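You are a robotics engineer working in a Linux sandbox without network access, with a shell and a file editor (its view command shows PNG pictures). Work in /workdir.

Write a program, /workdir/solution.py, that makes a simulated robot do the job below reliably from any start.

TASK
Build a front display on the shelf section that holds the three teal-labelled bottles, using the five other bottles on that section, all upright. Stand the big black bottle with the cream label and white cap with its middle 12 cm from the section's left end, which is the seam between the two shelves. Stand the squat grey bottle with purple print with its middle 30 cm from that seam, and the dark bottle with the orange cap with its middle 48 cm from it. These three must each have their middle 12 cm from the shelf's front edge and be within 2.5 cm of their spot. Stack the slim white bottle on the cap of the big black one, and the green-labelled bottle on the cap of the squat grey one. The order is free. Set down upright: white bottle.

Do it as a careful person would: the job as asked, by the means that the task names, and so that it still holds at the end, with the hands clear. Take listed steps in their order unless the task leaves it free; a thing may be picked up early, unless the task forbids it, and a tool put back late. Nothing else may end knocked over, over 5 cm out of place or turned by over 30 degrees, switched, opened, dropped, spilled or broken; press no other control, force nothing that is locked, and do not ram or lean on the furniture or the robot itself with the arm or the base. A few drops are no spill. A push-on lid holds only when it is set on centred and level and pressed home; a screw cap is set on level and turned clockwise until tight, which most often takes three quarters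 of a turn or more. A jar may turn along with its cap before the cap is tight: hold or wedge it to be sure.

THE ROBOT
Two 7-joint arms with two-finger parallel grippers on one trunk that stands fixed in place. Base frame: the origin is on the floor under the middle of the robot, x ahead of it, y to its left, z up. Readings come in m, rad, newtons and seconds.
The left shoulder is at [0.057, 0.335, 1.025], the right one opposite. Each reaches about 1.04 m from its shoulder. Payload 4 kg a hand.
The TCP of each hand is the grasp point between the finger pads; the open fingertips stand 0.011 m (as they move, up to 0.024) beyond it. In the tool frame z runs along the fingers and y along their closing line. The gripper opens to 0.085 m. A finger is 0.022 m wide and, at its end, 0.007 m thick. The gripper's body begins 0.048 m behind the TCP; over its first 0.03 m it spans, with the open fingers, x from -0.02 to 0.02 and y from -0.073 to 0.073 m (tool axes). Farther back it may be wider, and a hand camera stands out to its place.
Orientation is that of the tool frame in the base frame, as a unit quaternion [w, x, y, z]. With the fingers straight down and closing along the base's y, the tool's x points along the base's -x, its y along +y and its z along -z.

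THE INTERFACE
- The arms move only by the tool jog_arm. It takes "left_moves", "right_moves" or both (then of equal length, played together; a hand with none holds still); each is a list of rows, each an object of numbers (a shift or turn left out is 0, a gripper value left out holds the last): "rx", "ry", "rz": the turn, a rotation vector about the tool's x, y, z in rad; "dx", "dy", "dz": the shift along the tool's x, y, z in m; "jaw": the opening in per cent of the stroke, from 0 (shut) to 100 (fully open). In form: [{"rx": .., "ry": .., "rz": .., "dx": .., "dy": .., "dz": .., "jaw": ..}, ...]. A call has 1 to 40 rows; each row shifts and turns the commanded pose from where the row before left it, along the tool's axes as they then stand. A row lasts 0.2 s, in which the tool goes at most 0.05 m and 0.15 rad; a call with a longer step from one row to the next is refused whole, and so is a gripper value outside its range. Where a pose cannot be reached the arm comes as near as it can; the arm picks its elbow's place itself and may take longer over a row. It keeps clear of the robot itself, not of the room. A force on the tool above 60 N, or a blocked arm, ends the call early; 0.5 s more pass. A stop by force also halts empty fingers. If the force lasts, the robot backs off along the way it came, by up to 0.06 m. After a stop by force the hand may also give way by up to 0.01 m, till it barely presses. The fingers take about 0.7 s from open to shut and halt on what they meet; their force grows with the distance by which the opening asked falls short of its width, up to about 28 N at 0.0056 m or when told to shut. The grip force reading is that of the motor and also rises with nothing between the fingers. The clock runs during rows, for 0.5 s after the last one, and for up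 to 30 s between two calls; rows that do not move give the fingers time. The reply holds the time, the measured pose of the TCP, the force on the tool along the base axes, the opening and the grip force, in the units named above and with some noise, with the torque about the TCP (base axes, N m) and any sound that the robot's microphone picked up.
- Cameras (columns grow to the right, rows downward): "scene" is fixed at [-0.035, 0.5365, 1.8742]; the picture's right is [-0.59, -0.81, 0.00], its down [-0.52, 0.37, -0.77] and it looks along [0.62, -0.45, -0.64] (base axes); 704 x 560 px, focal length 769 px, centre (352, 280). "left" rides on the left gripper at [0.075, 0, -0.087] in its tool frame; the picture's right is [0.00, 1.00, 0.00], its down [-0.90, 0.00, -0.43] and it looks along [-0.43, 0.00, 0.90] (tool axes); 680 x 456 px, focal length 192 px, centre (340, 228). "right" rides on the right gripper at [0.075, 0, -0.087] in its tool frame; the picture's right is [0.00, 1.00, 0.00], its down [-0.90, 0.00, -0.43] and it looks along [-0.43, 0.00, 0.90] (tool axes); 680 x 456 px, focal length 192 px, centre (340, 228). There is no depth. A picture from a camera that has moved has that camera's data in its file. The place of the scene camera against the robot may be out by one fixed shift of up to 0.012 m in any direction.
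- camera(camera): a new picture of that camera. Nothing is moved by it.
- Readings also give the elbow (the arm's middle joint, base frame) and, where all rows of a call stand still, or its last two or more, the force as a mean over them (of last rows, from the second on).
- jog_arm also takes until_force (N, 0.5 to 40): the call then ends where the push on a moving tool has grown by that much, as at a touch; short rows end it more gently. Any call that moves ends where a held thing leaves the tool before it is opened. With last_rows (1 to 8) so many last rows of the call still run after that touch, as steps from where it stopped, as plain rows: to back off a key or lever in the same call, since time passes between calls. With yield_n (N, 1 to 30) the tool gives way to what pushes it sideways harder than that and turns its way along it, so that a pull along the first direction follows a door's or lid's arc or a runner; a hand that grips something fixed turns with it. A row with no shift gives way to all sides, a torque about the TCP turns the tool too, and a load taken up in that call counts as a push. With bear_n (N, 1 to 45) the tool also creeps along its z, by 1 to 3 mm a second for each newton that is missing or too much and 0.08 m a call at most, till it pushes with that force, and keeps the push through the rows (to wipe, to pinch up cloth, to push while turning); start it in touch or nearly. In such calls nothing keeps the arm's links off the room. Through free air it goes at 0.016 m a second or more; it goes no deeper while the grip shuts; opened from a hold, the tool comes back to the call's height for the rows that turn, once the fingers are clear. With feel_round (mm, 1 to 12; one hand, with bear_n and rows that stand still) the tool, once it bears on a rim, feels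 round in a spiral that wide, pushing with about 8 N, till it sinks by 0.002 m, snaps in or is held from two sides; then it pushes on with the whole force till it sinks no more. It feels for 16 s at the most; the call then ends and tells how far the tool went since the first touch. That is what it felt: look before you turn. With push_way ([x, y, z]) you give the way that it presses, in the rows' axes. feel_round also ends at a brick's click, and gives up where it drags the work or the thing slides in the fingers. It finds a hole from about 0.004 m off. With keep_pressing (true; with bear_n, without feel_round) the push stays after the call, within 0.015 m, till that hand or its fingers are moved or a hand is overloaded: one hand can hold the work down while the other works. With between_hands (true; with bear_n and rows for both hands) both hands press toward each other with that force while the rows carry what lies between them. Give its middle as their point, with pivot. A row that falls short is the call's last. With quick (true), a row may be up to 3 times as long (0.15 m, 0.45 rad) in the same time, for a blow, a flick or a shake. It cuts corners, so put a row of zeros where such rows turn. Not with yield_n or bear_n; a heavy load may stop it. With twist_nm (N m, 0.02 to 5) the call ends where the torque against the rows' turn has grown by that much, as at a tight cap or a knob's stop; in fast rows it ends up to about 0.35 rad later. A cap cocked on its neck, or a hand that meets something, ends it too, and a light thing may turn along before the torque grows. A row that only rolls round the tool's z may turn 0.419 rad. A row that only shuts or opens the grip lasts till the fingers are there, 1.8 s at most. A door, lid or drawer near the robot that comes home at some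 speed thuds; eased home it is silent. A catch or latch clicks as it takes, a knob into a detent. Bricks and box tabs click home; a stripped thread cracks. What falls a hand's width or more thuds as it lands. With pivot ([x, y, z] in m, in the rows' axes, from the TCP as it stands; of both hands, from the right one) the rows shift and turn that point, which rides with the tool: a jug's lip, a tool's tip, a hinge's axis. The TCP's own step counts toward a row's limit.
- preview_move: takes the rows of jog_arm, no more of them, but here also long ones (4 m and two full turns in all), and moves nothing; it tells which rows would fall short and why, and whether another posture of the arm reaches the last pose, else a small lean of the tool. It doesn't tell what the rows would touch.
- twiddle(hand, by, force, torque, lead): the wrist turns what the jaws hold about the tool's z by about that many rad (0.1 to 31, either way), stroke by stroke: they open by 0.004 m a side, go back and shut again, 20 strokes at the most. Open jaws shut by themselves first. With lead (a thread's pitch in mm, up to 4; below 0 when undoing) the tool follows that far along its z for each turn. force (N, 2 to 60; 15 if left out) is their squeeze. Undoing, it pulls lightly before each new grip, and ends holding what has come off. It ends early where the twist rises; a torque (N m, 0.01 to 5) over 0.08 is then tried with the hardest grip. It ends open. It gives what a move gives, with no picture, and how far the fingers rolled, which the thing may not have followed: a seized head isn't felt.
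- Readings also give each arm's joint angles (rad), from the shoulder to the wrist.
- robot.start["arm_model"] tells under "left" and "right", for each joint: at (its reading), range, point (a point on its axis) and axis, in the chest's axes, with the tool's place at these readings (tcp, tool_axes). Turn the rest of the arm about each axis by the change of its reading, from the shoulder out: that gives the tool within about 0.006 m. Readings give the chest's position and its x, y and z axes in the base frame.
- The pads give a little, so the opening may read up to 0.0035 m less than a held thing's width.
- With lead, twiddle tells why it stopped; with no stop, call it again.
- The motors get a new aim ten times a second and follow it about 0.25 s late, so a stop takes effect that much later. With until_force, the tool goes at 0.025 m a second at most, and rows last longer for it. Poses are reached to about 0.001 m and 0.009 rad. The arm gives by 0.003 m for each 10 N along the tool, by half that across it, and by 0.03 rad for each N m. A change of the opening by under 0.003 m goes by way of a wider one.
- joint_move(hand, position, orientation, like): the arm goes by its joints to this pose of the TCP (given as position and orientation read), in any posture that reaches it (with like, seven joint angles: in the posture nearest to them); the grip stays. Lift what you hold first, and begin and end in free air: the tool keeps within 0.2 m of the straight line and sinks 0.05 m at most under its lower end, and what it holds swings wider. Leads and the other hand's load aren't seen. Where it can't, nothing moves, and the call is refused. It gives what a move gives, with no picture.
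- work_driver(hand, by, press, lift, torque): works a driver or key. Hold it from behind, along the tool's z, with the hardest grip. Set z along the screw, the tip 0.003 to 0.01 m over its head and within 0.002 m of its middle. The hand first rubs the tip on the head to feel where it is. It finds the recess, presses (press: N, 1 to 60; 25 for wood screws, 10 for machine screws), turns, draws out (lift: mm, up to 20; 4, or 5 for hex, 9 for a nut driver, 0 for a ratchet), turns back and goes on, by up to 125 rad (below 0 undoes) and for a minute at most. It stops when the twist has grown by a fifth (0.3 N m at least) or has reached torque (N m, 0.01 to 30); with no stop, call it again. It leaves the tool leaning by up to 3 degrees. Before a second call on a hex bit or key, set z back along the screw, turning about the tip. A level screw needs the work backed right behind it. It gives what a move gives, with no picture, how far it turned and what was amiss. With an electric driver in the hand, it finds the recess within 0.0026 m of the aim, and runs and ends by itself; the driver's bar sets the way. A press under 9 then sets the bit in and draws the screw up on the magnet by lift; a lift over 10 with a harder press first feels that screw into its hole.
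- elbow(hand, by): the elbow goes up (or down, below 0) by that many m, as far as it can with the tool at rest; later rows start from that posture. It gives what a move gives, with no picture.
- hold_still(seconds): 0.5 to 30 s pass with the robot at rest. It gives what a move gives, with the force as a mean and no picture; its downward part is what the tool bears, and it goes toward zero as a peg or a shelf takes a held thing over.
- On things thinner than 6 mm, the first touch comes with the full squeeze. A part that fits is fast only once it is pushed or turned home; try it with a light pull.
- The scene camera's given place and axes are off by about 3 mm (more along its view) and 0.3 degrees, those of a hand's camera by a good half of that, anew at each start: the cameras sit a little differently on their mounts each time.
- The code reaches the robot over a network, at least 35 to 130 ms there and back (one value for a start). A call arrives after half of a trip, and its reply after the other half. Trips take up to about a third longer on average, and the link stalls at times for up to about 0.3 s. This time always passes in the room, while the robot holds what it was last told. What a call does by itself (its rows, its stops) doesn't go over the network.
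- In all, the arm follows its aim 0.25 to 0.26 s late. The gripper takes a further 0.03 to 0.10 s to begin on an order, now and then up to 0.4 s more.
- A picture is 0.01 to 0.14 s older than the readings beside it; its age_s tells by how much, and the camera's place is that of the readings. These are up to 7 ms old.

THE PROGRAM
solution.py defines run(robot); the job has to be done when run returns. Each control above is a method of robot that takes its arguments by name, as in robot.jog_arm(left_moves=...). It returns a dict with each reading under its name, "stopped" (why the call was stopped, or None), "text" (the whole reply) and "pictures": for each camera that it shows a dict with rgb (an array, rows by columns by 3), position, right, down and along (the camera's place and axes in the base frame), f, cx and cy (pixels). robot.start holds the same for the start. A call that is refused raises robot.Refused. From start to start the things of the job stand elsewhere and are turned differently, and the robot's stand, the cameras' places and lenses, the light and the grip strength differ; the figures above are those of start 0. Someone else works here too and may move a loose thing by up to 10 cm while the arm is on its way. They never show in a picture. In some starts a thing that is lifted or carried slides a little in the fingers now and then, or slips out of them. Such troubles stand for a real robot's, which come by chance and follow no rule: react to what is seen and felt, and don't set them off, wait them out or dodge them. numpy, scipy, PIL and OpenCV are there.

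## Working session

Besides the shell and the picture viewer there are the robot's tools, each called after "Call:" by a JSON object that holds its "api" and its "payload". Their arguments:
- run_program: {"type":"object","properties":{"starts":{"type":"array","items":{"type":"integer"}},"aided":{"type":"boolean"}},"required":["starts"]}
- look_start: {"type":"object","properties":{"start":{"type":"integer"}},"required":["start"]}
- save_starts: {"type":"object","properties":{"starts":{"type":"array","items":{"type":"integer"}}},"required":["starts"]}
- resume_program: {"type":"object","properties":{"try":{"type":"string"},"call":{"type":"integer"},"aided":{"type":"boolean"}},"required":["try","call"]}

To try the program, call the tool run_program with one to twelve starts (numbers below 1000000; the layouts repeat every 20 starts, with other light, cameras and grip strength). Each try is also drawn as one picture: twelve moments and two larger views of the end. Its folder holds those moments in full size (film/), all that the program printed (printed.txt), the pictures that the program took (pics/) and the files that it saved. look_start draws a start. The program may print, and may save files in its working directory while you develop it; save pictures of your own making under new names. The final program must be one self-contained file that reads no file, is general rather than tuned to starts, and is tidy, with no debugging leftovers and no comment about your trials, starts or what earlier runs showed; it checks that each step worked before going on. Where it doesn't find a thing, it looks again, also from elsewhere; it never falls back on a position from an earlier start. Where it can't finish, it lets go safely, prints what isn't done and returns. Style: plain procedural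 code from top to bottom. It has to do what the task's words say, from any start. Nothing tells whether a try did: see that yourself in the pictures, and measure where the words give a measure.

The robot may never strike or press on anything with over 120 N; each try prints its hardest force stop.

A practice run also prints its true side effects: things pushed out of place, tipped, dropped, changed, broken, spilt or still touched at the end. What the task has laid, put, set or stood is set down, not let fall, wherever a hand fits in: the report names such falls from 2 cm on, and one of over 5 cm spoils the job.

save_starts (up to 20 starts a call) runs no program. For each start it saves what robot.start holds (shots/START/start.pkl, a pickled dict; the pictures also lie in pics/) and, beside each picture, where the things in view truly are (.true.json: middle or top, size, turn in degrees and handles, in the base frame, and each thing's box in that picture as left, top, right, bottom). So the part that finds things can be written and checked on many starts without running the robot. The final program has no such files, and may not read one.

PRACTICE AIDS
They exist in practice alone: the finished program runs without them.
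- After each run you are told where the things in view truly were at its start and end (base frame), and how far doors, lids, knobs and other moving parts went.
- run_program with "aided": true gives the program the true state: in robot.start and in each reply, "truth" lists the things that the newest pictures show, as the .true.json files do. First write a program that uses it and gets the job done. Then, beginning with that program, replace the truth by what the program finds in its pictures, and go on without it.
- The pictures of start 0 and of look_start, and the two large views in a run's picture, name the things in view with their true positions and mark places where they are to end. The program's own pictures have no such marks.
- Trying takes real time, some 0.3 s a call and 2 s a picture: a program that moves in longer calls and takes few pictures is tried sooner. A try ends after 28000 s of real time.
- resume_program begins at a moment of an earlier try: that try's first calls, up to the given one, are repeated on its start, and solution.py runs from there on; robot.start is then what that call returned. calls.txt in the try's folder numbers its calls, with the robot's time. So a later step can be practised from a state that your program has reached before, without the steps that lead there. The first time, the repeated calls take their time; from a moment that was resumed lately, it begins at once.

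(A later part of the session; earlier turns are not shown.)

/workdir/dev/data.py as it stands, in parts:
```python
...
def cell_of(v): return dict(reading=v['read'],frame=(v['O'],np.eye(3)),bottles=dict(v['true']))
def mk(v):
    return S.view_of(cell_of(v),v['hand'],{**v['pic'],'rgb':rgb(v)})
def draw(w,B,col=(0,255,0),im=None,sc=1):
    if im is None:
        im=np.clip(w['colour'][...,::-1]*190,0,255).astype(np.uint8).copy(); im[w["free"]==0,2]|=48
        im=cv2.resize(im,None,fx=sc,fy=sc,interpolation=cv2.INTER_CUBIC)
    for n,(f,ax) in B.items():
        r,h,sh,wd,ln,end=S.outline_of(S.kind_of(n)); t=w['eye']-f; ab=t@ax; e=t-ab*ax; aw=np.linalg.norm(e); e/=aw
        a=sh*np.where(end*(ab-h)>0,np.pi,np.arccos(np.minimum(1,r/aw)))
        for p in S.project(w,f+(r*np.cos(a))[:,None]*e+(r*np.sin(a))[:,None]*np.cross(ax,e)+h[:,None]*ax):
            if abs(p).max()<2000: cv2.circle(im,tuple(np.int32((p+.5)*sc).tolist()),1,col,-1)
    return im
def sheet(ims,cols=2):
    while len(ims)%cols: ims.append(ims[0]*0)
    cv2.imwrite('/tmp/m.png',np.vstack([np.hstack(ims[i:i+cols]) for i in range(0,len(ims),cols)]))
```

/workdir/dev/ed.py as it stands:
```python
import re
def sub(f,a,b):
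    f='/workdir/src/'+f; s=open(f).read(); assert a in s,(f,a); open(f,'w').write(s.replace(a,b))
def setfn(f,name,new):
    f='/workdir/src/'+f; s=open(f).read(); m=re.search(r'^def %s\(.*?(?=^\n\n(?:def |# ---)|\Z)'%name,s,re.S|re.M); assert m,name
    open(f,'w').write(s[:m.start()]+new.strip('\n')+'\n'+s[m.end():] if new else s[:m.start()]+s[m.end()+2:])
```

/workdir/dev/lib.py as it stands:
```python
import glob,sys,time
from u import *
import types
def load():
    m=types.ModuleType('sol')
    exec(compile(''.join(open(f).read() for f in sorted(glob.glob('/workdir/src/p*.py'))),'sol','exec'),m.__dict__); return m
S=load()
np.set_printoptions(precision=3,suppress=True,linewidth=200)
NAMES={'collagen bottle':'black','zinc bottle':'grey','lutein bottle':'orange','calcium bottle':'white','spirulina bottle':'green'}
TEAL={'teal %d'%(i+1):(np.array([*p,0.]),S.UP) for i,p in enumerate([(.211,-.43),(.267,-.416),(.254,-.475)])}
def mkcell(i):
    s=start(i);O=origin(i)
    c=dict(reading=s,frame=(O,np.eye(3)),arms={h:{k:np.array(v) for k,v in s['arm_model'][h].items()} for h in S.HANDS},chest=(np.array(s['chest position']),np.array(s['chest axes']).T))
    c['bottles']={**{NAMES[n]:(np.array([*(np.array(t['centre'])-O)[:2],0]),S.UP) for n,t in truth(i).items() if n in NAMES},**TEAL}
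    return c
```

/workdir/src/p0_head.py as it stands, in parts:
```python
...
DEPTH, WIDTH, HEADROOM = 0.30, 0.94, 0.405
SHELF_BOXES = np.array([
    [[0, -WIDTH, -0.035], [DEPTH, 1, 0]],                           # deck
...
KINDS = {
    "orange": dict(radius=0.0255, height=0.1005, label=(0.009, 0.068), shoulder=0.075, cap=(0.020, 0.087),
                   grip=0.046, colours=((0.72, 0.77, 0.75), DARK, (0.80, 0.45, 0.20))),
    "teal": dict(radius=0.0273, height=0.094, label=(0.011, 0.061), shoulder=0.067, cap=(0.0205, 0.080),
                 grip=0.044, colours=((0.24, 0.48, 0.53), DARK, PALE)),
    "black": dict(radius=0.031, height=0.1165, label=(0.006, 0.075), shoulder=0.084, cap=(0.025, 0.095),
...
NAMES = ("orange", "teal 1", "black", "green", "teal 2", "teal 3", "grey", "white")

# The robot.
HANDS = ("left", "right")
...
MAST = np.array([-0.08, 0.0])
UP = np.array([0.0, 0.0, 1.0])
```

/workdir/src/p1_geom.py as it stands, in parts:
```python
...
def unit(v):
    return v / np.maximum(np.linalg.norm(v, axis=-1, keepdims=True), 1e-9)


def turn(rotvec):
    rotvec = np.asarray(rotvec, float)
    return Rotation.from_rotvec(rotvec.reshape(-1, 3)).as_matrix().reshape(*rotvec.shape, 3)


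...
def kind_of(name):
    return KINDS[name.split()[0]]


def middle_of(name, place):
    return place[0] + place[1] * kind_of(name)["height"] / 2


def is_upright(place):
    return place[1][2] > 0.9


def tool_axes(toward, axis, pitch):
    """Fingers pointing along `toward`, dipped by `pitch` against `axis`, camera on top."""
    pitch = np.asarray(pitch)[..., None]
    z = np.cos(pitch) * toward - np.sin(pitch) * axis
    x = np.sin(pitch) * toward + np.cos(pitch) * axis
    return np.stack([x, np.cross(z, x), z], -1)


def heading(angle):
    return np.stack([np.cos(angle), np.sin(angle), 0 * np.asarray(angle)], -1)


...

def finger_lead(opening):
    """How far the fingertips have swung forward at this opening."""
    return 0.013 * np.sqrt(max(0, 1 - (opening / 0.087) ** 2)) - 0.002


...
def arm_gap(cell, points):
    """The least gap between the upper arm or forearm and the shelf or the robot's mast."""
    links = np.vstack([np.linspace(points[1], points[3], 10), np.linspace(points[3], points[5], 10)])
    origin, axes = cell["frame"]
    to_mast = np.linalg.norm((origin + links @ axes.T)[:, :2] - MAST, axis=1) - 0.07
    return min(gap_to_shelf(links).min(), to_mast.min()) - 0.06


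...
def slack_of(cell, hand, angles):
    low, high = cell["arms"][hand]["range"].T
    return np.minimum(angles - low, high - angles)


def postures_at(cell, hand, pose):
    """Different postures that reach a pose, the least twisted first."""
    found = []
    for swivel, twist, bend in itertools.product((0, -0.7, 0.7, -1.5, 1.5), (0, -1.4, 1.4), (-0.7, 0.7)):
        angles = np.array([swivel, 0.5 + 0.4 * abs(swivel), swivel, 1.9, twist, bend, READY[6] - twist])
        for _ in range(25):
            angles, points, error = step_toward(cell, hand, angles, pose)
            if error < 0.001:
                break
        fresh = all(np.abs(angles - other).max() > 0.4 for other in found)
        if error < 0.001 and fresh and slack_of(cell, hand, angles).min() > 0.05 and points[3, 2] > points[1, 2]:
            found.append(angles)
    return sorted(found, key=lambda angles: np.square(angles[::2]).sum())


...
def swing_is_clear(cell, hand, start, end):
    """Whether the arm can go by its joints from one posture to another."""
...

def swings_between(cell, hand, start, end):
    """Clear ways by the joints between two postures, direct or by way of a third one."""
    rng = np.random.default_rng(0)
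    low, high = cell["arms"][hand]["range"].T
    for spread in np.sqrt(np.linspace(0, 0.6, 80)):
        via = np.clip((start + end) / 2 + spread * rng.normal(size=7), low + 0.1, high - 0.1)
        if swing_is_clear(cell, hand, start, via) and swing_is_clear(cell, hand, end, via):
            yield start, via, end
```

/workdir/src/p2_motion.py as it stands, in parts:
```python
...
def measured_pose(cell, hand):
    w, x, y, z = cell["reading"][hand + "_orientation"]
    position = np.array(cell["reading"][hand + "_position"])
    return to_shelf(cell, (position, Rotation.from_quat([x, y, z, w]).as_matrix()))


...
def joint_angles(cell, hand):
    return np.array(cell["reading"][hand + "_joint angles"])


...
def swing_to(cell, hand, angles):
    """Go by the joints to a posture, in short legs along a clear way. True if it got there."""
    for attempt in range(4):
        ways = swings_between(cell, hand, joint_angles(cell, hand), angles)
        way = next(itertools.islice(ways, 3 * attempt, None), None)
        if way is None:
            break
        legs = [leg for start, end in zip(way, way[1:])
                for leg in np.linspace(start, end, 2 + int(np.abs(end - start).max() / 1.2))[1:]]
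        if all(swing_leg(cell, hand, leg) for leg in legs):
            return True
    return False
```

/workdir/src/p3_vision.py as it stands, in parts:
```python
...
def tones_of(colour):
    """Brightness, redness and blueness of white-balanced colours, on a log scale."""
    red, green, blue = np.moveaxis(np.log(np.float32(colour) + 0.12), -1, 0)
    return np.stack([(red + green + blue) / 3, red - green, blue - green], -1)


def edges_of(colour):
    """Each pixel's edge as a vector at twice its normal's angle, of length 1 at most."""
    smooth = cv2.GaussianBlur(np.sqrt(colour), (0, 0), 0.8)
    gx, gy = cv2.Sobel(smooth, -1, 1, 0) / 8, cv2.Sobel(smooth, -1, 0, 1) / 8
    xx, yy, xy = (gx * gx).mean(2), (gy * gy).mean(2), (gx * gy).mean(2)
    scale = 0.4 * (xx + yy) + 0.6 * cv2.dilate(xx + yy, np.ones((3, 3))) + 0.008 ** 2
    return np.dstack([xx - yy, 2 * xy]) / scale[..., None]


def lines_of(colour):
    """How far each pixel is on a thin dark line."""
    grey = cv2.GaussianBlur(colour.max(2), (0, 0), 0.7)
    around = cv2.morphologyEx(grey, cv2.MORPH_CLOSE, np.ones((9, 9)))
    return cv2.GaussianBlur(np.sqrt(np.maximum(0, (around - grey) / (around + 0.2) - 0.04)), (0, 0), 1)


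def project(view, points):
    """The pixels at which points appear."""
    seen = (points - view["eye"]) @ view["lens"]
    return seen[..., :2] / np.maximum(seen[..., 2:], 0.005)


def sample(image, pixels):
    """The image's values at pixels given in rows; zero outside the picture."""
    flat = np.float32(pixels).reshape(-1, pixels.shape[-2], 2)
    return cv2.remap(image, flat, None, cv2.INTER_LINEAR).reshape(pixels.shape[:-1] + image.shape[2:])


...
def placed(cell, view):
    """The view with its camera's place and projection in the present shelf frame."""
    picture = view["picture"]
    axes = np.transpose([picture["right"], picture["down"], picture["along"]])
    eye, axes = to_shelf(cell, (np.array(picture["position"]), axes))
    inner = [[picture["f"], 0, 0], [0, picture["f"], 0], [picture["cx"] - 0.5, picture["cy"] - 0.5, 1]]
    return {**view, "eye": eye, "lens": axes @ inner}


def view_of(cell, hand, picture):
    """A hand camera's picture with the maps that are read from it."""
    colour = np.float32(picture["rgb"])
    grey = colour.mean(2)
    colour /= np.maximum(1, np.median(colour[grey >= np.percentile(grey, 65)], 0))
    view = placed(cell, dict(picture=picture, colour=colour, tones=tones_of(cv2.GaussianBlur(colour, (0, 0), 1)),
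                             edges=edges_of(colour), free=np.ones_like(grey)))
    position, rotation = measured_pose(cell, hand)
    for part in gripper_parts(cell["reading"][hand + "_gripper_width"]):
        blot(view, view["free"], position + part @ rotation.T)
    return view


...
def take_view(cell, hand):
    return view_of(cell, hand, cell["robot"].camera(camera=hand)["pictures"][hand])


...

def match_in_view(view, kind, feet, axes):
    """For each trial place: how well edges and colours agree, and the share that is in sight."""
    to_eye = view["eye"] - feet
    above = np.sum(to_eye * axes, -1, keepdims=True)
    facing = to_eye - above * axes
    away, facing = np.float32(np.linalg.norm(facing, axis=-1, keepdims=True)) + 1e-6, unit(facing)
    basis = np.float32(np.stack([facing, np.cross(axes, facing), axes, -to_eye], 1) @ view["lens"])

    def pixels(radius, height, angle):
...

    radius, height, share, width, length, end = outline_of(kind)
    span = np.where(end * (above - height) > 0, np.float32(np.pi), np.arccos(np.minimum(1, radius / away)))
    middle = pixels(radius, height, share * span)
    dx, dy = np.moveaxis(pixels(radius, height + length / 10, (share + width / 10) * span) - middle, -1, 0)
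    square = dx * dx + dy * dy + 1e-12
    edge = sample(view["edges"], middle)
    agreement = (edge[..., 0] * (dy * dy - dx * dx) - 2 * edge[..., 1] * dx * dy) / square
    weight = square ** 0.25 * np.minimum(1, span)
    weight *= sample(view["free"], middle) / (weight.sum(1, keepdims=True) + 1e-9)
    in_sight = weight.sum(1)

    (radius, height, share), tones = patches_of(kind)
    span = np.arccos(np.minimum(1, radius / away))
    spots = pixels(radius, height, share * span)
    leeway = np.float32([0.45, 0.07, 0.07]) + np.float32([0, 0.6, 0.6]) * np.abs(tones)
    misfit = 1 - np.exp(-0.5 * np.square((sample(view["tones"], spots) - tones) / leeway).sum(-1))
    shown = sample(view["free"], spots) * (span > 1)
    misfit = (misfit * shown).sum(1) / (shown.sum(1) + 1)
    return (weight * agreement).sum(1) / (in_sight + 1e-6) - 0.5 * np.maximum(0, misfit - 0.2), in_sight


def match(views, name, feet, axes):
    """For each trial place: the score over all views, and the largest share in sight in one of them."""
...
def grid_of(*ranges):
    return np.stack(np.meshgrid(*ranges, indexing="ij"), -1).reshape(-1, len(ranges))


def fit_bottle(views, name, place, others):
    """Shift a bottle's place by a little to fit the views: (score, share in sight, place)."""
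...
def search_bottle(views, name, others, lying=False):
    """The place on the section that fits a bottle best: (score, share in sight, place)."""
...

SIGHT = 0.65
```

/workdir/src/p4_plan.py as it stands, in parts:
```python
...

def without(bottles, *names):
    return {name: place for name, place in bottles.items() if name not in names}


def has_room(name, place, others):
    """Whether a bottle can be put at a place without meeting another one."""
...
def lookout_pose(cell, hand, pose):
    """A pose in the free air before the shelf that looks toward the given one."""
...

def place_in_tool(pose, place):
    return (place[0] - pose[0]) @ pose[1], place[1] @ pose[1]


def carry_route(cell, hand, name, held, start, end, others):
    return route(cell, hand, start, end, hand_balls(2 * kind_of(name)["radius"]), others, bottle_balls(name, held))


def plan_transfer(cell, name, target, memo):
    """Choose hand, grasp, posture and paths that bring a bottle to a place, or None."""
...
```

```bash
cd /workdir/dev && python3 - <<'E'
from ed import *
sub('p3_vision.py','[picture["cx"] - 0.5, picture["cy"] - 0.5, 1]','[picture["cx"], picture["cy"], 1]')
sub('p3_vision.py','* (span > 1)','* (away > 0.7 * np.abs(above - height))')
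sub('p3_vision.py','dict(picture=picture, colour=colour, tones=tones_of(cv2.GaussianBlur(colour, (0, 0), 1)),\n                             edges=edges_of(colour),','dict(picture=picture, tones=tones_of(cv2.GaussianBlur(colour, (0, 0), 1)),\n                             edges=edges_of(colour), lines=lines_of(colour),')
sub('p0_head.py','# The robot.','''# Seeing: how far the cameras are trusted, and the scores of a bottle that is there or is not.
SIGHT, CLOSE_SIGHT = 0.65, 0.4
PRESENT, ABSENT = 0.3, 0.17

# The robot.''')
sub('p3_vision.py','''SIGHT = 0.65
''','''def climb(score, start, spread):
    """The values near `start` with the best score, found by sampling ever closer."""
    rng = np.random.default_rng(0)
    elite = np.array([start], float)
    for scale in 0.72 ** np.arange(9):
        trials = np.vstack([elite, rng.choice(elite, 250) + scale * rng.normal(size=(250, len(start))) * spread])
        scores = score(trials)
        elite = trials[np.argsort(-scores)[:6]]
    return elite[0], scores.max()


# ---------------------------------------------------------------- finding things

def teal_point(views):
    """The point before the robot at which all views show the most teal, or None."""
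    points = grid_of(np.arange(0.35, 1.2, 0.01), np.arange(-0.7, 0.7, 0.01), np.arange(0.7, 1.2, 0.01))
    votes = 1
    for view in views:
        difference = (view["tones"] - tones_of(KINDS["teal"]["colours"][0])) / [0.6, 0.3, 0.1]
        teal = cv2.GaussianBlur(np.float32(np.abs(difference).max(2) < 1), (0, 0), 12)
        votes = votes * sample(teal, project(view, points).reshape(-1, 50, 2)).ravel()
    return points[votes.argmax()] if votes.max() > 0.04 ** len(views) else None


def line_score(views, frames, start, end):
    """How well a line of the shelf lies on dark lines, for each trial frame (x, y, z, yaw)."""
    points = frames[:, None, :3] + np.linspace(start, end, 60) @ np.swapaxes(turn(frames[:, 3:] * UP), 1, 2)
    found, in_sight = 0, 0
    for view in views:
        values = sample(np.dstack([view["lines"] * view["free"], view["free"]]), project(view, points)).sum(1)
        found, in_sight = found + values[:, 0], in_sight + values[:, 1]
    return found / (in_sight + 10)


def front_score(views, frames):
    return line_score(views, frames, (FRONT_GROOVE, 0, 0), (FRONT_GROOVE, -WIDTH, 0))


def seam_score(views, frames):
    return line_score(views, frames, (0.015, 0, 0), (DEPTH - 0.05, 0, 0))


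def guess_frame(views):
    """A first shelf frame from the teal bottles, the groove before them and the seam to their left."""
    teal = teal_point(views)
    if teal is None:
        return None
    deck = teal[2] - np.mean(KINDS["teal"]["label"])
    frames = grid_of(teal[0] - np.arange(0.06, DEPTH, 0.002), [teal[1] + WIDTH / 2], [deck], np.arange(-0.1, 0.1, 0.005))
    front = frames[front_score(views, frames).argmax()]
    trials = grid_of(np.arange(0.1 - WIDTH / 2, WIDTH / 2, 0.002), np.arange(-0.03, 0.03, 0.002))
    frames = front + np.c_[trials[:, :1] * heading(front[3] + np.pi / 2) + trials[:, 1:] * UP, 0 * trials[:, 0]]
    return frames[seam_score(views, frames).argmax()]


def find_shelf(cell, views):
    """Fit the shelf frame to the front groove and the seam. True if both are seen."""
    views = [placed({"frame": BASE_FRAME}, view) for view in views]
    origin, axes = cell["frame"]
    guess = guess_frame(views) if cell["frame"] is BASE_FRAME else [*origin, np.arctan2(axes[1, 0], axes[0, 0])]
    if guess is None:
        return False
    frame, score = climb(lambda frames: np.sqrt(front_score(views, frames) * seam_score(views, frames)),
                         guess, (0.008, 0.005, 0.008, 0.008))
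    if score < 0.2:
        return False
    cell["frame"] = frame[:3], turn(frame[3] * UP)
    return True


def find_bottles(views):
    """The places of the section's bottles that the views show, standing or lying."""
    bottles = {}
    for lying, name in itertools.product((False, False, True), NAMES):
        if name not in bottles:
            score, _, place = search_bottle(views, name, bottles, lying)
            if score > PRESENT:
                bottles[name] = place
    return {name: fit_bottle(views, name, place, without(bottles, name))[2] for name, place in bottles.items()}


def check_bottles(cell, view):
    """Bring the places of the bottles near a camera up to date. True if one has moved or is gone."""
    bottles, changed = cell["bottles"], False
    for name in sorted(bottles, key=lambda name: np.linalg.norm(bottles[name][0] - view["eye"])):
        place, others = bottles[name], without(bottles, name)
        sight = middle_of(name, place) - view["eye"]
        distance = np.linalg.norm(sight)
        if distance > CLOSE_SIGHT:
            continue
        score, in_sight, seen = fit_bottle([view], name, place, others)
        if in_sight < 0.55:
            continue
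        shift = seen[0] - place[0]
        across = shift - (shift @ unit(sight)) * unit(sight)
        if score > PRESENT and np.linalg.norm(across) < 0.005 + 0.015 * distance:
            bottles[name] = place[0] + min(1, (0.16 / distance) ** 2) * across * [1, 1, 0], seen[1]
            continue
        better, _, elsewhere = search_bottle([view], name, others)
        if better > max(PRESENT, score - 0.03) and np.linalg.norm(elsewhere[0] - place[0]) > 0.006:
            bottles[name], changed = elsewhere, True
            cell["in doubt"] |= np.linalg.norm(elsewhere[0] - place[0]) > 0.02
        elif score < ABSENT:
            cell["in doubt"] = changed = True
    return changed


def look(cell, hand):
    return check_bottles(cell, take_view(cell, hand))


def fit_held(view, name, pose, held):
    """Fit a held bottle, which may have slid or tilted between the pads: (score, place in the tool)."""
    foot, axis = held
    ways = np.array([axis, np.cross([0, 1, 0], axis), [0, 1, 0]])

    def places(trials):
        tilts = turn(trials[:, 3:] * [0, 1, 0])
        return np.einsum("nij,nj->ni", tilts, foot + trials[:, :3] @ ways), tilts @ axis

    def score(trials, view=view):
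        feet, axes = places(trials)
        return match([view], name, pose[0] + feet @ pose[1].T, axes @ pose[1].T)[0] - np.abs(trials) @ [0.5, 2, 2, 0.4]

    soft = {**view, "edges": 2.5 * cv2.GaussianBlur(view["edges"], (0, 0), 2)}
    trials = grid_of(np.arange(-0.06, 0.011, 0.002), np.arange(-0.009, 0.01, 0.0015),
                     np.arange(-0.003, 0.004, 0.0015), np.arange(-0.2, 0.21, 0.1))
    starts = np.zeros(4), trials[score(trials, soft).argmax()]
    best, top = max((climb(score, start, (0.002, 0.0015, 0.001, 0.02)) for start in starts), key=lambda fit: fit[1])
    return top, tuple(part[0] * [1, 0, 1] for part in places(best[None]))
''')
sub('p0_head.py','SHELF_BOXES =','FRONT_GROOVE = 0.0045\nSHELF_BOXES =')
sub('p0_head.py','UP = np.array([0.0, 0.0, 1.0])\n','UP = np.array([0.0, 0.0, 1.0])\nBASE_FRAME = np.zeros(3), np.eye(3)\n')
sub('p4_plan.py','''def without(bottles, *names):
    return {name: place for name, place in bottles.items() if name not in names}


''','')
sub('p1_geom.py','def is_upright(','''def without(bottles, *names):
    return {name: place for name, place in bottles.items() if name not in names}


def is_upright(''')
E
sed -i "s/im=np.clip(w\['colour'\]\[...,::-1\]\*190,0,255)/c=w['picture']['rgb'][...,::-1]; im=np.clip(c*(190\/np.percentile(c,85,axis=(0,1))),0,255)/" data.py
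cat > v4.py <<'E'
from data import *
cl=S.climb
def cl2(*a):
    r=cl(*a); print('s%.2f'%r[1],end=' '); return r
S.climb=cl2
for d in sys.argv[1:]:
    V=[v for v in views(d)[:6] if v['name'] is None]; W=[mk(v) for v in V]; O=V[0]['O']; c=dict(frame=S.BASE_FRAME); t=time.time()
    P=[S.placed(c,w) for w in W[:2]]
    print(d[-7:],(1000*(S.teal_point(P)-O)).round(),(1000*(S.guess_frame(P)-[*O,0])).round(),end=' ')
    for ws in (W[:2],W): S.find_shelf(c,ws); print((1000*np.r_[c['frame'][0]-O,c['frame'][1][1,0]]).round(1),end=' ')
    print('t%.1f'%(time.time()-t))
E
cat > v5.py <<'E'
from data import *
for d in sys.argv[1:]:
    R=[];prev=None;t=time.time()
    for v in views(d):
        if not v['held']: prev=None; continue
        n=v['held'];pose=S.measured_pose(cell_of(v),v['hand']); tr=S.place_in_tool(pose,v['true'][n])
        s,h=S.fit_held(mk(v),n,pose,prev or tr); prev=h
        e=1000*pose[1]@(h[0]-tr[0]); R.append((s,np.hypot(*e[:2]),e[2],np.degrees(np.cross(h[1],tr[1])[1])))
        if s<.25 or np.abs(e).max()>5.5 or abs(R[-1][3])>3.5: print('   ',v['k'],n,np.round(R[-1],2))
    R=np.array(R);print(d[-7:],len(R),R.min(0).round(2),np.median(R,0).round(2),R.max(0).round(2),'t%.2f'%((time.time()-t)/len(R)))
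E
export OMP_NUM_THREADS=1; python3 v4.py ../runs/006* ../runs/005_start[02] > o1 & python3 v5.py ../runs/006* > o2; wait; cat o1 o2
```

```text
_start1 [ 250. -440.   10.] [ 22.   4. -18.   0.] s0.36 [ 18.    4.6 -17.8  -2.3] s0.47 [ 6.   2.7 -1.6 -0.7] t0.6
_start3 [ 240. -430.   10.] [14.  2. -4.  5.] s0.39 [  8.7   4.6 -15.2   3.4] s0.45 [0.8 0.5 0.6 3.2] t0.5
_start4 [ 250. -440.   20.] [16.  0.  0.  0.] s0.36 [ 3.3 -0.7  1.1  0.6] s0.45 [ 3.3 -0.7  0.9 -0.4] t0.5
_start5 [ 250. -440.   10.] [22. -2. -4.  0.] s0.31 [ 4.7 -2.3 -3.8  0.7] s0.39 [ 4.7 -2.1 -2.8 -1.7] t0.5
_start6 [ 260. -440.   10.] [28.  2.  0.  0.] s0.29 [2.4 1.7 0.3 2.8] s0.38 [2.  1.4 0.6 2.2] t0.5
_start7 [ 260. -440.   10.] [26.  2.  0.  0.] s0.34 [ 1.2  2.  -0.2  2.2] s0.41 [ 1.4  0.7 -0.3  2.8] t0.5
_start8 [ 240. -420.   20.] [ 12.  20. -40.   0.] s0.37 [ 26.1  21.2 -43.4   1.3] s0.25 [ 13.2  14.  -16.6 -10. ] t0.5
_start9 [ 250. -440.   10.] [24.  0.  0.  0.] s0.33 [ 1.4 -0.1 -0.6  1.4] s0.41 [ 1.8 -0.1 -0.6 -0.2] t0.5
_start0 [ 250. -440.   20.] [16. -2.  6.  0.] s0.33 [ 0.6 -0.7  5.9 -1.9] s0.43 [ 1.5 -0.7  4.8 -1.2] t0.5
_start2 [ 230. -421.   20.] [  8.  15. -44.   5.] s0.41 [ 17.9  13.9 -41.1   3.7] s0.42 [ 0.8 -0.4  0.6  5.5] t0.5
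_start1 31 [ 0.41  0.28 -0.62 -2.06] [ 0.58  2.3   0.61 -0.77] [0.67 4.75 3.35 0.69] t0.12
_start3 32 [ 0.44  0.17 -4.12 -2.91] [ 0.63  0.89 -3.44 -0.28] [0.78 2.97 2.55 0.65] t0.12
    58 grey [  0.44   9.93   6.19 -11.94]
    59 grey [  0.57  10.8    7.   -11.96]
    60 grey [  0.56  10.97   6.41 -11.79]
    61 grey [  0.56  11.04   6.45 -12.23]
    62 grey [  0.6   21.74   9.18 -21.09]
_start4 30 [  0.41   0.21  -1.5  -21.09] [ 0.58  2.07  1.5  -0.82] [ 0.74 21.74  9.18  0.54] t0.12
    73 green [ 0.41  8.55 -3.37 -4.3 ]
    74 green [ 0.41 12.99 -6.27 -4.85]
    75 green [ 0.42 12.68 -4.88 -4.79]
_start5 31 [ 0.32  0.22 -6.27 -4.85] [ 0.55  2.34 -2.85 -0.74] [ 0.65 12.99  0.51  0.9 ] t0.11
_start6 30 [ 0.39  0.41 -0.81 -1.48] [ 0.58  1.85  1.78 -0.18] [0.66 3.74 3.73 1.64] t0.12
    60 grey [  0.47   2.88 -25.26  -5.92]
    61 grey [  0.52   2.01 -23.86  -5.56]
    62 grey [  0.48   6.58 -28.16  -6.72]
    63 grey [  0.48   6.78 -29.03  -6.76]
    64 grey [  0.45   7.12 -29.22  -6.68]
_start7 33 [  0.45   0.17 -29.22  -6.76] [ 0.6   2.4  -0.62  0.22] [0.7  7.12 2.32 0.74] t0.12
    57 grey [ 0.64  2.68  5.95 -0.63]
    58 grey [ 0.56  2.76  5.9  -0.81]
    59 grey [ 0.5   1.17  5.63 -1.24]
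    62 grey [ 0.54  2.55  5.58 -1.1 ]
_start8 30 [ 0.39  0.18 -0.9  -1.27] [0.56 1.01 0.92 0.41] [0.67 2.76 5.95 1.27] t0.13
_start9 32 [ 0.47  0.1  -2.98 -1.74] [ 0.6   0.88 -1.33 -0.45] [0.69 3.83 3.7  1.47] t0.13
```

```bash
cd /workdir/dev && cat > v6.py <<'E'
from data import *
ims=[]
for a in sys.argv[1:]:
    d,k=a.split(':'); v=views('../runs/'+d)[int(k)]; w=mk(v); n=v['held'];pose=S.measured_pose(cell_of(v),v['hand']); tr=S.place_in_tool(pose,v['true'][n])
    s,h=S.fit_held(w,n,pose,tr); print(a,s,h[0]-tr[0],np.degrees(np.arcsin(-pose[1][2,2])))
    im=draw(w,{n:v['true'][n]},sc=2); im=draw(w,{n:(pose[0]+pose[1]@h[0],pose[1]@h[1])},(0,0,255),im,2); ims.append(im[340:800,520:840])
sheet(ims,4)
E
python3 v6.py 006_start4:57 006_start4:58 006_start7:60 006_start5:73
```

```text
006_start4:57 0.5758813631668751 [0.002 0.    0.001] 15.033498411744516
006_start4:58 0.4385190297336882 [ 0.008 -0.     0.008] 14.563544065569467
006_start7:60 0.4893361301127978 [-0.021 -0.001  0.013] 25.021386505966948
006_start5:73 0.4167170807144711 [-0.002 -0.     0.005] 24.902365812742598
```

View /tmp/m.png

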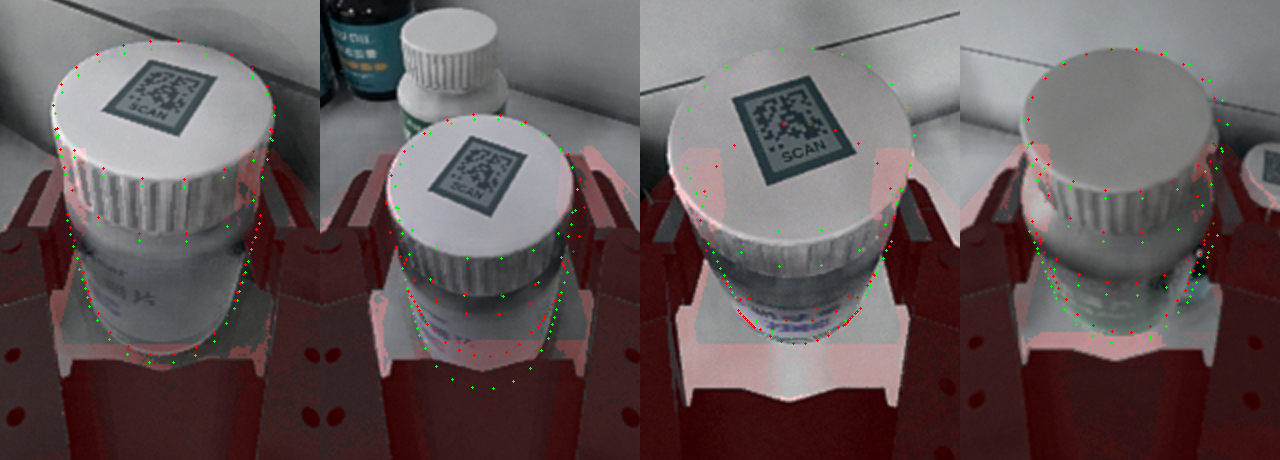

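```bash
cd /workdir/dev && python3 - <<'E'
from ed import *
setfn('p3_vision.py','fit_held','''
def fit_held(view, name, pose, held):
    """Fit a held bottle, which may have slid between the pads: (score, place in the tool)."""
    foot, axis = held
    ways = np.array([axis, np.cross([0, 1, 0], axis), [0, 1, 0]])
    sharp = {**view, "free": np.ones_like(view["free"])}
    soft = {**sharp, "edges": 2.5 * cv2.GaussianBlur(view["edges"], (0, 0), 2)}

    def score(shifts, seen=sharp):
        feet = pose[0] + (foot + shifts @ ways) @ pose[1].T
        return match([seen], name, feet, pose[1] @ axis)[0] - np.abs(shifts) @ [0.5, 2, 2]

    shifts = grid_of(np.arange(-0.06, 0.03, 0.0015), np.arange(-0.012, 0.013, 0.001), np.arange(-0.004, 0.005, 0.001))
    starts = np.zeros(3), shifts[score(shifts, soft).argmax()]
    shift, top = max((climb(score, start, 0.0015) for start in starts), key=lambda fit: fit[1])
    return top, ((foot + shift @ ways) * [1, 0, 1], axis)
''')
setfn('p3_vision.py','guess_frame','''
def frame_at_height(views, teal, height):
    """The shelf frame at this height from the groove before the teal bottles and the seam to their left."""
    frames = grid_of(teal[0] - np.arange(0.06, DEPTH, 0.002), [teal[1] + WIDTH / 2], [height], np.arange(-0.1, 0.1, 0.005))
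    front = frames[front_score(views, frames).argmax()]
    frames = front + np.arange(0.1 - WIDTH / 2, WIDTH / 2, 0.0015)[:, None] * [*heading(front[3] + np.pi / 2), 0]
    return frames[seam_score(views, frames).argmax()]
''')
setfn('p3_vision.py','find_shelf','''
def find_shelf(cell, views):
    """Fit the shelf frame to the front groove and the seam. True if both are seen."""
    views = [placed({"frame": BASE_FRAME}, view) for view in views]
    teal = teal_point(views[:2])
    if teal is None:
        return False
    deck = teal[2] - 0.02

    def score(frames):
        return np.sqrt(front_score(views, frames) * seam_score(views, frames)) - 60 * (frames[:, 2] - deck) ** 2

    guesses = np.array([frame_at_height(views, teal, deck + rise) for rise in np.arange(-0.03, 0.031, 0.004)])
    frame, top = climb(score, guesses[score(guesses).argmax()], 0.003)
    if top > 0.2:
        cell["frame"] = frame[:3], turn(frame[3] * UP)
    return top > 0.2
''')
E
sed -i 's/(1000\*(S.guess_frame(P)-\[\*O,0\])).round(),//' v4.py
export OMP_NUM_THREADS=1; python3 v4.py ../runs/006* ../runs/005_start[02] > o1 & python3 v5.py ../runs/006* > o2; wait; cat o1 o2
```

```text
_start1 [ 250. -440.   10.] s0.36 [ 7.9  3.3 -2.8 -1.7] s0.46 [ 6.   2.8 -1.8 -0.7] t2.3
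_start3 [ 240. -430.   10.] s0.39 [ 5.3  3.3 -8.8  3.3] s0.45 [0.9 0.6 0.4 3.5] t2.3
_start4 [ 250. -440.   20.] s0.36 [ 3.  -0.6  1.   1.1] s0.45 [ 2.8 -0.8  1.1  0.3] t2.1
_start5 [ 250. -440.   10.] s0.31 [ 5.1 -2.2 -4.   0.5] s0.39 [ 4.8 -2.1 -2.9 -1.7] t2.0
_start6 [ 260. -440.   10.] s0.28 [2.3 1.7 0.1 3.5] s0.37 [2.4 1.6 0.3 1.6] t2.1
_start7 [ 260. -440.   10.] s0.34 [ 1.2  2.  -0.2  2.2] s0.41 [ 1.2  0.8 -0.5  3.2] t2.0
_start8 [ 240. -420.   20.] s0.37 [ 4.7  2.1 -2.5  2.2] s0.44 [ 3.8 -0.5  4.5 -2.1] t2.2
_start9 [ 250. -440.   10.] s0.32 [ 1.6  0.  -0.7  1.4] s0.41 [ 1.8 -0.  -0.6  0.2] t2.1
_start0 [ 250. -440.   20.] s0.33 [ 0.6 -0.8  5.7 -1.7] s0.43 [ 1.7 -0.5  4.5 -1.6] t2.0
_start2 [ 230. -421.   20.] s0.40 [ 2.7 -0.  -0.2  3.3] s0.43 [ 2.1 -0.9  2.7  2.2] t2.0
_start1 31 [ 0.33  0.42 -2.55 -0.16] [0.53 1.37 1.29 0.  ] [0.62 4.1  3.02 0.2 ] t0.16
    54 white [  0.45  10.18 -13.37   0.02]
    55 white [  0.43  10.53 -13.5    0.01]
_start3 32 [  0.43   0.28 -13.5   -0.31] [ 0.6   0.72 -3.27  0.01] [ 0.74 10.53  2.8   0.33] t0.14
_start4 30 [ 0.35  0.19 -1.46 -0.47] [0.54 2.77 1.76 0.  ] [0.66 5.74 3.09 0.26] t0.14
    73 green [ 0.4   6.16 -4.39 -1.38]
    74 green [ 0.43  7.04 -2.92 -2.83]
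    75 green [ 0.47  7.07 -2.58 -2.64]
_start5 31 [ 0.33  0.18 -4.39 -2.83] [ 0.48  0.99 -2.54  0.  ] [0.62 7.07 0.3  0.26] t0.14
    48 white [ 0.49 10.87 -9.42  0.  ]
    49 white [ 0.41  8.99 -3.18 -1.4 ]
_start6 30 [ 0.38  0.28 -9.42 -1.4 ] [ 0.54  1.3   1.87 -0.01] [ 0.61 10.87  3.62  0.26] t0.14
_start7 33 [ 0.4   1.   -2.54 -0.4 ] [0.53 2.6  0.02 0.  ] [0.68 4.92 3.03 0.16] t0.13
    57 grey [0.52 3.06 5.78 0.  ]
    58 grey [ 0.43  3.39  5.84 -0.07]
_start8 30 [ 0.32  0.11 -0.95 -0.22] [0.52 0.76 1.32 0.  ] [0.63 3.39 5.84 0.24] t0.13
_start9 32 [ 0.42  0.2  -3.15 -0.25] [ 0.53  0.78 -1.24 -0.  ] [0.6  2.62 4.01 0.26] t0.13
```

```bash
cd /workdir/dev && sed -i 's/FRONT_GROOVE = 0.0045/FRONT_GROOVE = 0.007/' ../src/p0_head.py && python3 v6.py 006_start3:54 006_start6:48 006_start6:49 006_start5:74; grep -a "rel" ../runs/006_start5/dev.txt | tail -7 | cut -c1-150
```

```text
006_start3:54 0.4428523784095565 [-0.016  0.    -0.004] 24.96531523835667
006_start6:48 0.4902529911790465 [-0.013  0.    -0.006] 25.16313650097133
006_start6:49 0.41236645184589255 [ 0.001 -0.002 -0.001] 25.16313650097133
006_start5:74 0.42369437737493865 [-0.002  0.001  0.005] 24.914480138158087
 309.9    jog_a r [ 0.196 -0.572  0.046] w 51.3 q [-0.5  0.9 -0.9  1.8  0.1 -0.3  0.6] rel [  4   2 -46] tilt 0 
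 311.9    jog_a r [ 0.196 -0.572  0.064] w 51.3 q [-0.5  0.8 -0.9  1.8  0.1 -0.3  0.6] rel [  4   2 -46] tilt 0 
 315.8    jog_a r [ 0.183 -0.517  0.163] w 51.3 q [-0.2  0.5 -0.6  1.7 -0.2 -0.2  0.5] rel [  3   2 -46] tilt 0 
 318.7    jog_a r [ 0.155 -0.403  0.189] w 51.3 q [ 0.9  0.5  0.5  1.6 -0.8 -0.1  0.5] rel [  1   0 -46] tilt 2 
 321.4    jog_a r [ 0.116 -0.3    0.181] w 51.3 q [ 1.5  0.9  1.3  1.5 -1.   0.3  0.2] rel [  0   0 -46] tilt 2 
 323.9    jog_a r [ 0.119 -0.3    0.143] w 51.3 q [ 1.4  0.8  1.1  1.6 -1.1  0.   0.3] rel [  2   0 -45] tilt 1 
 326.1    jog_a r [ 0.119 -0.3    0.134] w 51.3 q [ 1.4  0.8  1.   1.6 -1.1 -0.   0.3] rel [  2   1 -45] tilt 1 !! ['stopped in row 7 (right hand): th
```

View /tmp/m.png

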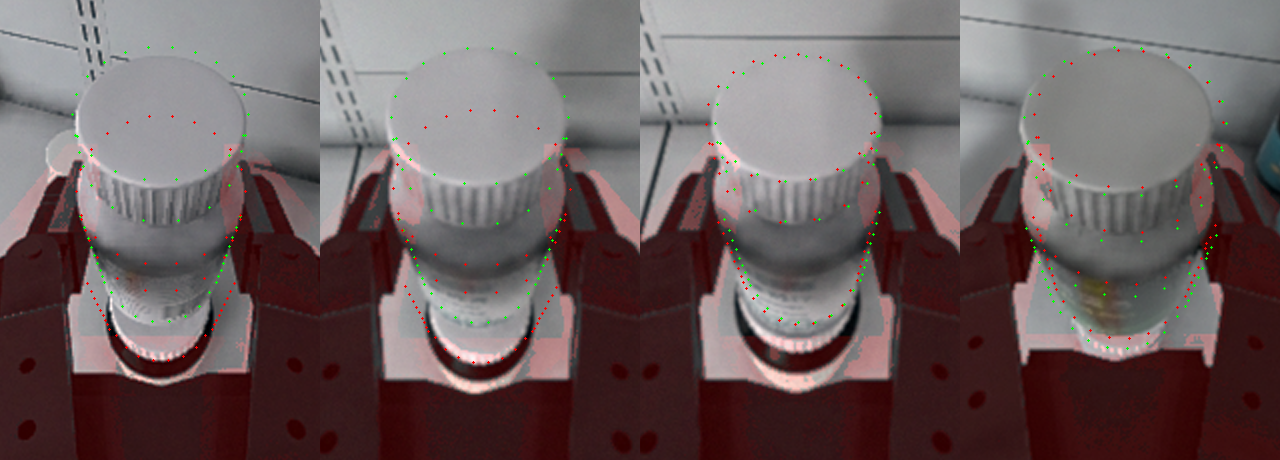

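```bash
cd /workdir/dev && python3 - <<'E'
from ed import *
sub('p3_vision.py','def match_in_view(view, kind, feet, axes):','def match_in_view(view, kind, feet, axes, cap_only=False):')
sub('p3_vision.py','''    weight = square ** 0.25 * np.minimum(1, span)
''','''    weight = square ** 0.25 * np.minimum(1, span) * (height > cap_only * kind["shoulder"])
''')
sub('p3_vision.py','''        feet = pose[0] + (foot + shifts @ ways) @ pose[1].T
        return match([seen], name, feet, pose[1] @ axis)[0] - np.abs(shifts) @ [0.5, 2, 2]
''','''        feet, axes = np.broadcast_arrays(*place_on_shelf(pose, (foot + shifts @ ways, axis)))
        return match_in_view(seen, kind_of(name), feet, axes, cap_only=True)[0] - np.abs(shifts) @ [0.5, 5, 5]
''')
sub('p3_vision.py','"""Fit a held bottle, which may have slid between the pads: (score, place in the tool)."""','"""Find a held bottle by its cap, as it may have slid between the pads: (score, place in the tool)."""')
sub('p3_vision.py','((foot + shift @ ways) * [1, 0, 1], axis)','(foot + shift @ ways, axis)')
sub('p3_vision.py','''            cell["in doubt"] |= np.linalg.norm(elsewhere[0] - place[0]) > 0.02
        elif score < ABSENT:
            cell["in doubt"] = changed = True
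''','''        elif score < ABSENT:
            cell["missing"].add(name)
            changed = True
''')
sub('p4_plan.py','''def place_in_tool(pose, place):
    return (place[0] - pose[0]) @ pose[1], place[1] @ pose[1]


''','')
sub('p1_geom.py','def finger_lead(','''def place_in_tool(pose, place):
    return (place[0] - pose[0]) @ pose[1], place[1] @ pose[1]


def place_on_shelf(pose, held):
    return pose[0] + held[0] @ pose[1].T, held[1] @ pose[1].T


def finger_lead(''')
setfn('p1_geom.py','swings_between','''
def swings_between(cell, hand, start, end):
    """Clear ways by the joints between two postures: the direct one, then those of trees grown from both."""
    if swing_is_clear(cell, hand, start, (start + end) / 2) and swing_is_clear(cell, hand, end, (start + end) / 2):
        yield start, end
    rng = np.random.default_rng(0)
    low, high = cell["arms"][hand]["range"].T
    trees = [(start,)], [(end,)]
    for attempt in range(300):
        side = attempt % 2
        branch = trees[side][int(len(trees[side]) * rng.random() ** 2)]
        step = 0.5 * rng.random() * (trees[1 - side][0][0] - branch[-1]) + 0.35 * rng.normal(size=7)
        via = np.clip(branch[-1] + step, low + 0.15, high - 0.15)
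        if swing_is_clear(cell, hand, branch[-1], via):
            trees[side].append((*branch, via))
            other = min(trees[1 - side], key=lambda way: np.linalg.norm(way[-1] - via) + 0.5 * len(way))
            if swing_is_clear(cell, hand, other[-1], via):
                yield (*branch, via, *other[::-1])[::1 - 2 * side]
''')
sub('p2_motion.py','''    for attempt in range(4):
        ways = swings_between(cell, hand, joint_angles(cell, hand), angles)
        way = next(itertools.islice(ways, 3 * attempt, None), None)''','''    for attempt in range(3):
        ways = swings_between(cell, hand, joint_angles(cell, hand), angles)
        way = next(itertools.islice(ways, attempt, None), None)''')
E
python3 v5.py ../runs/006* ; python3 - <<'E'
from lib import *
for i in (1,8,4):
    c=mkcell(i); pose=S.lookout_pose(c,'right',(np.array([.1,-.48,0]),S.tool_axes(S.heading(0),S.UP,.4))); print(i,pose[0],[a.round(2) for a in S.postures_at(c,'right',pose)[:2]])
E
grep -a -B2 -A2 REFUSED ../runs/006_start8/dev.txt | cut -c1-120
```

```text
    72 green [ 0.37  9.82 -9.01  0.2 ]
    73 green [ 0.42 10.35 -9.87  0.08]
    74 green [  0.48  10.01 -10.08   0.03]
    75 green [ 0.47  9.5  -9.79  0.03]
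_start1 31 [  0.37   0.78 -10.08  -0.16] [0.62 2.35 0.95 0.  ] [ 0.71 10.35  3.41  0.2 ] t0.13
    54 white [  0.48  10.27 -13.19   0.02]
    55 white [  0.54  10.54 -13.53   0.01]
_start3 32 [  0.45   0.05 -13.53  -0.31] [ 0.66  0.79 -3.34  0.01] [ 0.77 10.54  3.31  0.33] t0.13
_start4 30 [ 0.39  0.68 -1.39 -0.47] [0.62 2.85 1.74 0.  ] [0.74 4.94 3.74 0.26] t0.13
    72 green [  0.35   7.77 -11.82  -0.1 ]
    73 green [  0.36   5.6  -13.09  -1.38]
    74 green [  0.41   3.9  -12.39  -2.83]
    75 green [  0.42   3.19 -13.21  -2.64]
_start5 31 [  0.35   1.48 -13.21  -2.83] [ 0.58  2.61 -2.74  0.  ] [0.76 7.77 0.51 0.26] t0.14
    47 white [ 0.49 11.08 -9.35 -0.  ]
    48 white [ 0.54 10.76 -9.61  0.  ]
    49 white [ 0.46 10.29 -7.94 -1.4 ]
_start6 30 [ 0.38  0.34 -9.61 -1.4 ] [ 0.63  1.67  1.71 -0.01] [ 0.77 11.08  4.17  0.26] t0.13
    49 white [  0.44   6.94 -13.26  -0.16]
    50 white [  0.52   7.7  -12.78   0.1 ]
    51 white [  0.53   7.71 -12.56   0.1 ]
_start7 33 [  0.36   1.56 -13.26  -0.4 ] [0.64 2.6  0.15 0.  ] [0.81 7.71 3.63 0.16] t0.13
    47 white [  0.45  10.16 -11.63   0.03]
    48 white [  0.54   9.56 -10.87   0.13]
    49 white [  0.53   9.68 -10.28   0.13]
    57 grey [0.58 4.   6.32 0.  ]
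    58 grey [ 0.55  4.36  6.15 -0.07]
    59 grey [ 0.53  3.72  6.42 -0.13]
    60 grey [0.49 4.14 5.8  0.09]
    62 grey [ 0.52  4.61  5.83 -0.03]
_start8 30 [  0.33   0.22 -11.63  -0.22] [0.58 1.45 1.56 0.  ] [ 0.78 10.16  6.42  0.24] t0.13
_start9 32 [ 0.39  0.2  -2.96 -0.25] [ 0.58  1.11 -1.46 -0.  ] [0.76 3.07 4.48 0.26] t0.13
1 [ 0.   -0.48  0.19] [array([-1.11, -0.67, -1.46,  2.1 , -0.17,  0.07, -0.56]), array([ 0.56,  0.17, -0.49,  2.11, -1.51, -0.96,  0.99])]
8 [ 0.   -0.48  0.19] [array([-1.07, -1.09, -1.35,  1.76, -0.64,  0.55, -0.45]), array([ 0.63,  0.58, -1.  ,  1.76, -1.49, -1.59,  1.05])]
4 [ 0.   -0.48  0.19] [array([ 0.41,  0.15, -0.38,  2.13, -1.35, -0.76,  0.97]), array([ 0.78,  0.12,  0.04,  2.14, -1.36, -0.69,  0.95])]
  42.5    camera right #5
  46.0    joint r [-0.041 -0.554  0.305] w 85.3 q [-0.5 -0.6 -1.   2.  -0.9  0.3 -0.8]  
  46.0 REFUSED joint_move it found no way there; nothing moved
  46.0 SWING_TO False cpu 0.3
  49.0    joint r [-0.076 -0.439  0.356] w 85.3 q [-0.1 -0.2 -1.   1.9 -0.7 -0.  -0.3]  
```

```bash
cd /workdir/dev && python3 - <<'E'
from ed import *
sub('p1_geom.py','''        if error < 0.001 and fresh and slack_of(cell, hand, angles).min() > 0.05 and points[3, 2] > points[1, 2]:
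''','''        roomy = slack_of(cell, hand, angles).min() > 0.05 and arm_gap(cell, points) > 0.02
        if error < 0.001 and fresh and roomy and points[3, 2] > points[1, 2]:
''')
sub('p3_vision.py','def edges_of(colour):','def edges_of(colour, blur=0.8, faint=0.008):')
sub('p3_vision.py','np.sqrt(colour), (0, 0), 0.8)','np.sqrt(colour), (0, 0), blur)')
sub('p3_vision.py','+ 0.008 ** 2','+ faint ** 2')
sub('p3_vision.py','dict(picture=picture, tones','dict(picture=picture, colour=colour, tones')
E
cat > v7.py <<'E'
from data import *
import collections
R=collections.defaultdict(list)
sh=S.grid_of(np.arange(-.04,.0201,.001),np.arange(-.007,.0071,.0005),[-.0005,0,.0005])
for d in sys.argv[1:]:
    ref=None
    for v in views(d):
        if not v['held']: ref=None; continue
        n=v['held'];pose=S.measured_pose(cell_of(v),v['hand']); tr=S.place_in_tool(pose,v['true'][n]); w=mk(v)
        if ref is None: ref=S.fit_held(w,n,pose,tr)[1][0]-tr[0]
        if n in('orange',): continue
        ways=np.array([tr[1],np.cross([0,1,0],tr[1]),[0,1,0]]); feet,axes=np.broadcast_arrays(*S.place_on_shelf(pose,(tr[0]+ref+sh@ways,tr[1])))
        near=np.linalg.norm(sh,axis=1)<.003; far=np.abs(sh[:,0])>.005
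        for b,f in((.8,.008),(.8,.003),(1.2,.003),(1.2,.0015),(1.6,.001)):
            e={**w,'free':np.ones_like(w['free']),'edges':S.edges_of(w['colour'],b,f)}
            for co in (1,0):
                s=S.match_in_view(e,S.kind_of(n),feet,axes,co)[0]; R[b,f,co].append((s[near].max(),s[near].max()-s[far].max()))
for k,r in R.items(): r=np.array(r); print(k,len(r),np.percentile(r[:,0],[0,5,50]),np.percentile(r[:,1],[0,2,5,10,50]))
E
export OMP_NUM_THREADS=1; python3 v7.py ../runs/006_start[1345] >o1 & python3 v7.py ../runs/006_start[6789] >o2; wait; cat o1 o2
```

```text
(0.8, 0.008, 1) 104 [0.322 0.383 0.573] [-0.07   0.006  0.052  0.088  0.243]
(0.8, 0.008, 0) 104 [0.296 0.325 0.494] [-0.016  0.029  0.044  0.063  0.159]
(0.8, 0.003, 1) 104 [0.373 0.423 0.6  ] [-0.038  0.017  0.055  0.093  0.225]
(0.8, 0.003, 0) 104 [0.314 0.357 0.517] [-0.024  0.029  0.045  0.059  0.155]
(1.2, 0.003, 1) 104 [0.376 0.44  0.636] [-0.023  0.039  0.061  0.087  0.236]
(1.2, 0.003, 0) 104 [0.333 0.377 0.551] [-0.002  0.026  0.052  0.06   0.161]
(1.2, 0.0015, 1) 104 [0.401 0.453 0.645] [-0.004  0.047  0.059  0.072  0.22 ]
(1.2, 0.0015, 0) 104 [0.337 0.392 0.556] [-0.013  0.032  0.044  0.053  0.147]
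(1.6, 0.001, 1) 104 [0.386 0.463 0.669] [-0.026  0.003  0.05   0.064  0.206]
(1.6, 0.001, 0) 104 [0.35  0.407 0.575] [-0.037  0.002  0.017  0.033  0.143]
(0.8, 0.008, 1) 105 [0.329 0.356 0.552] [-0.002  0.019  0.044  0.092  0.256]
(0.8, 0.008, 0) 105 [0.29  0.349 0.495] [-0.034  0.017  0.028  0.063  0.163]
(0.8, 0.003, 1) 105 [0.359 0.399 0.588] [0.02  0.038 0.044 0.097 0.251]
(0.8, 0.003, 0) 105 [0.335 0.384 0.519] [-0.024  0.016  0.031  0.051  0.16 ]
(1.2, 0.003, 1) 105 [0.356 0.412 0.624] [-0.006  0.025  0.03   0.067  0.253]
(1.2, 0.003, 0) 105 [0.353 0.401 0.563] [-0.037  0.02   0.032  0.063  0.172]
(1.2, 0.0015, 1) 105 [0.365 0.427 0.628] [-0.033  0.013  0.02   0.058  0.242]
(1.2, 0.0015, 0) 105 [0.356 0.408 0.569] [-0.039  0.009  0.024  0.062  0.169]
(1.6, 0.001, 1) 105 [0.363 0.434 0.653] [-0.063 -0.017 -0.003  0.042  0.235]
(1.6, 0.001, 0) 105 [0.363 0.414 0.589] [-0.042  0.002  0.02   0.051  0.164]
```

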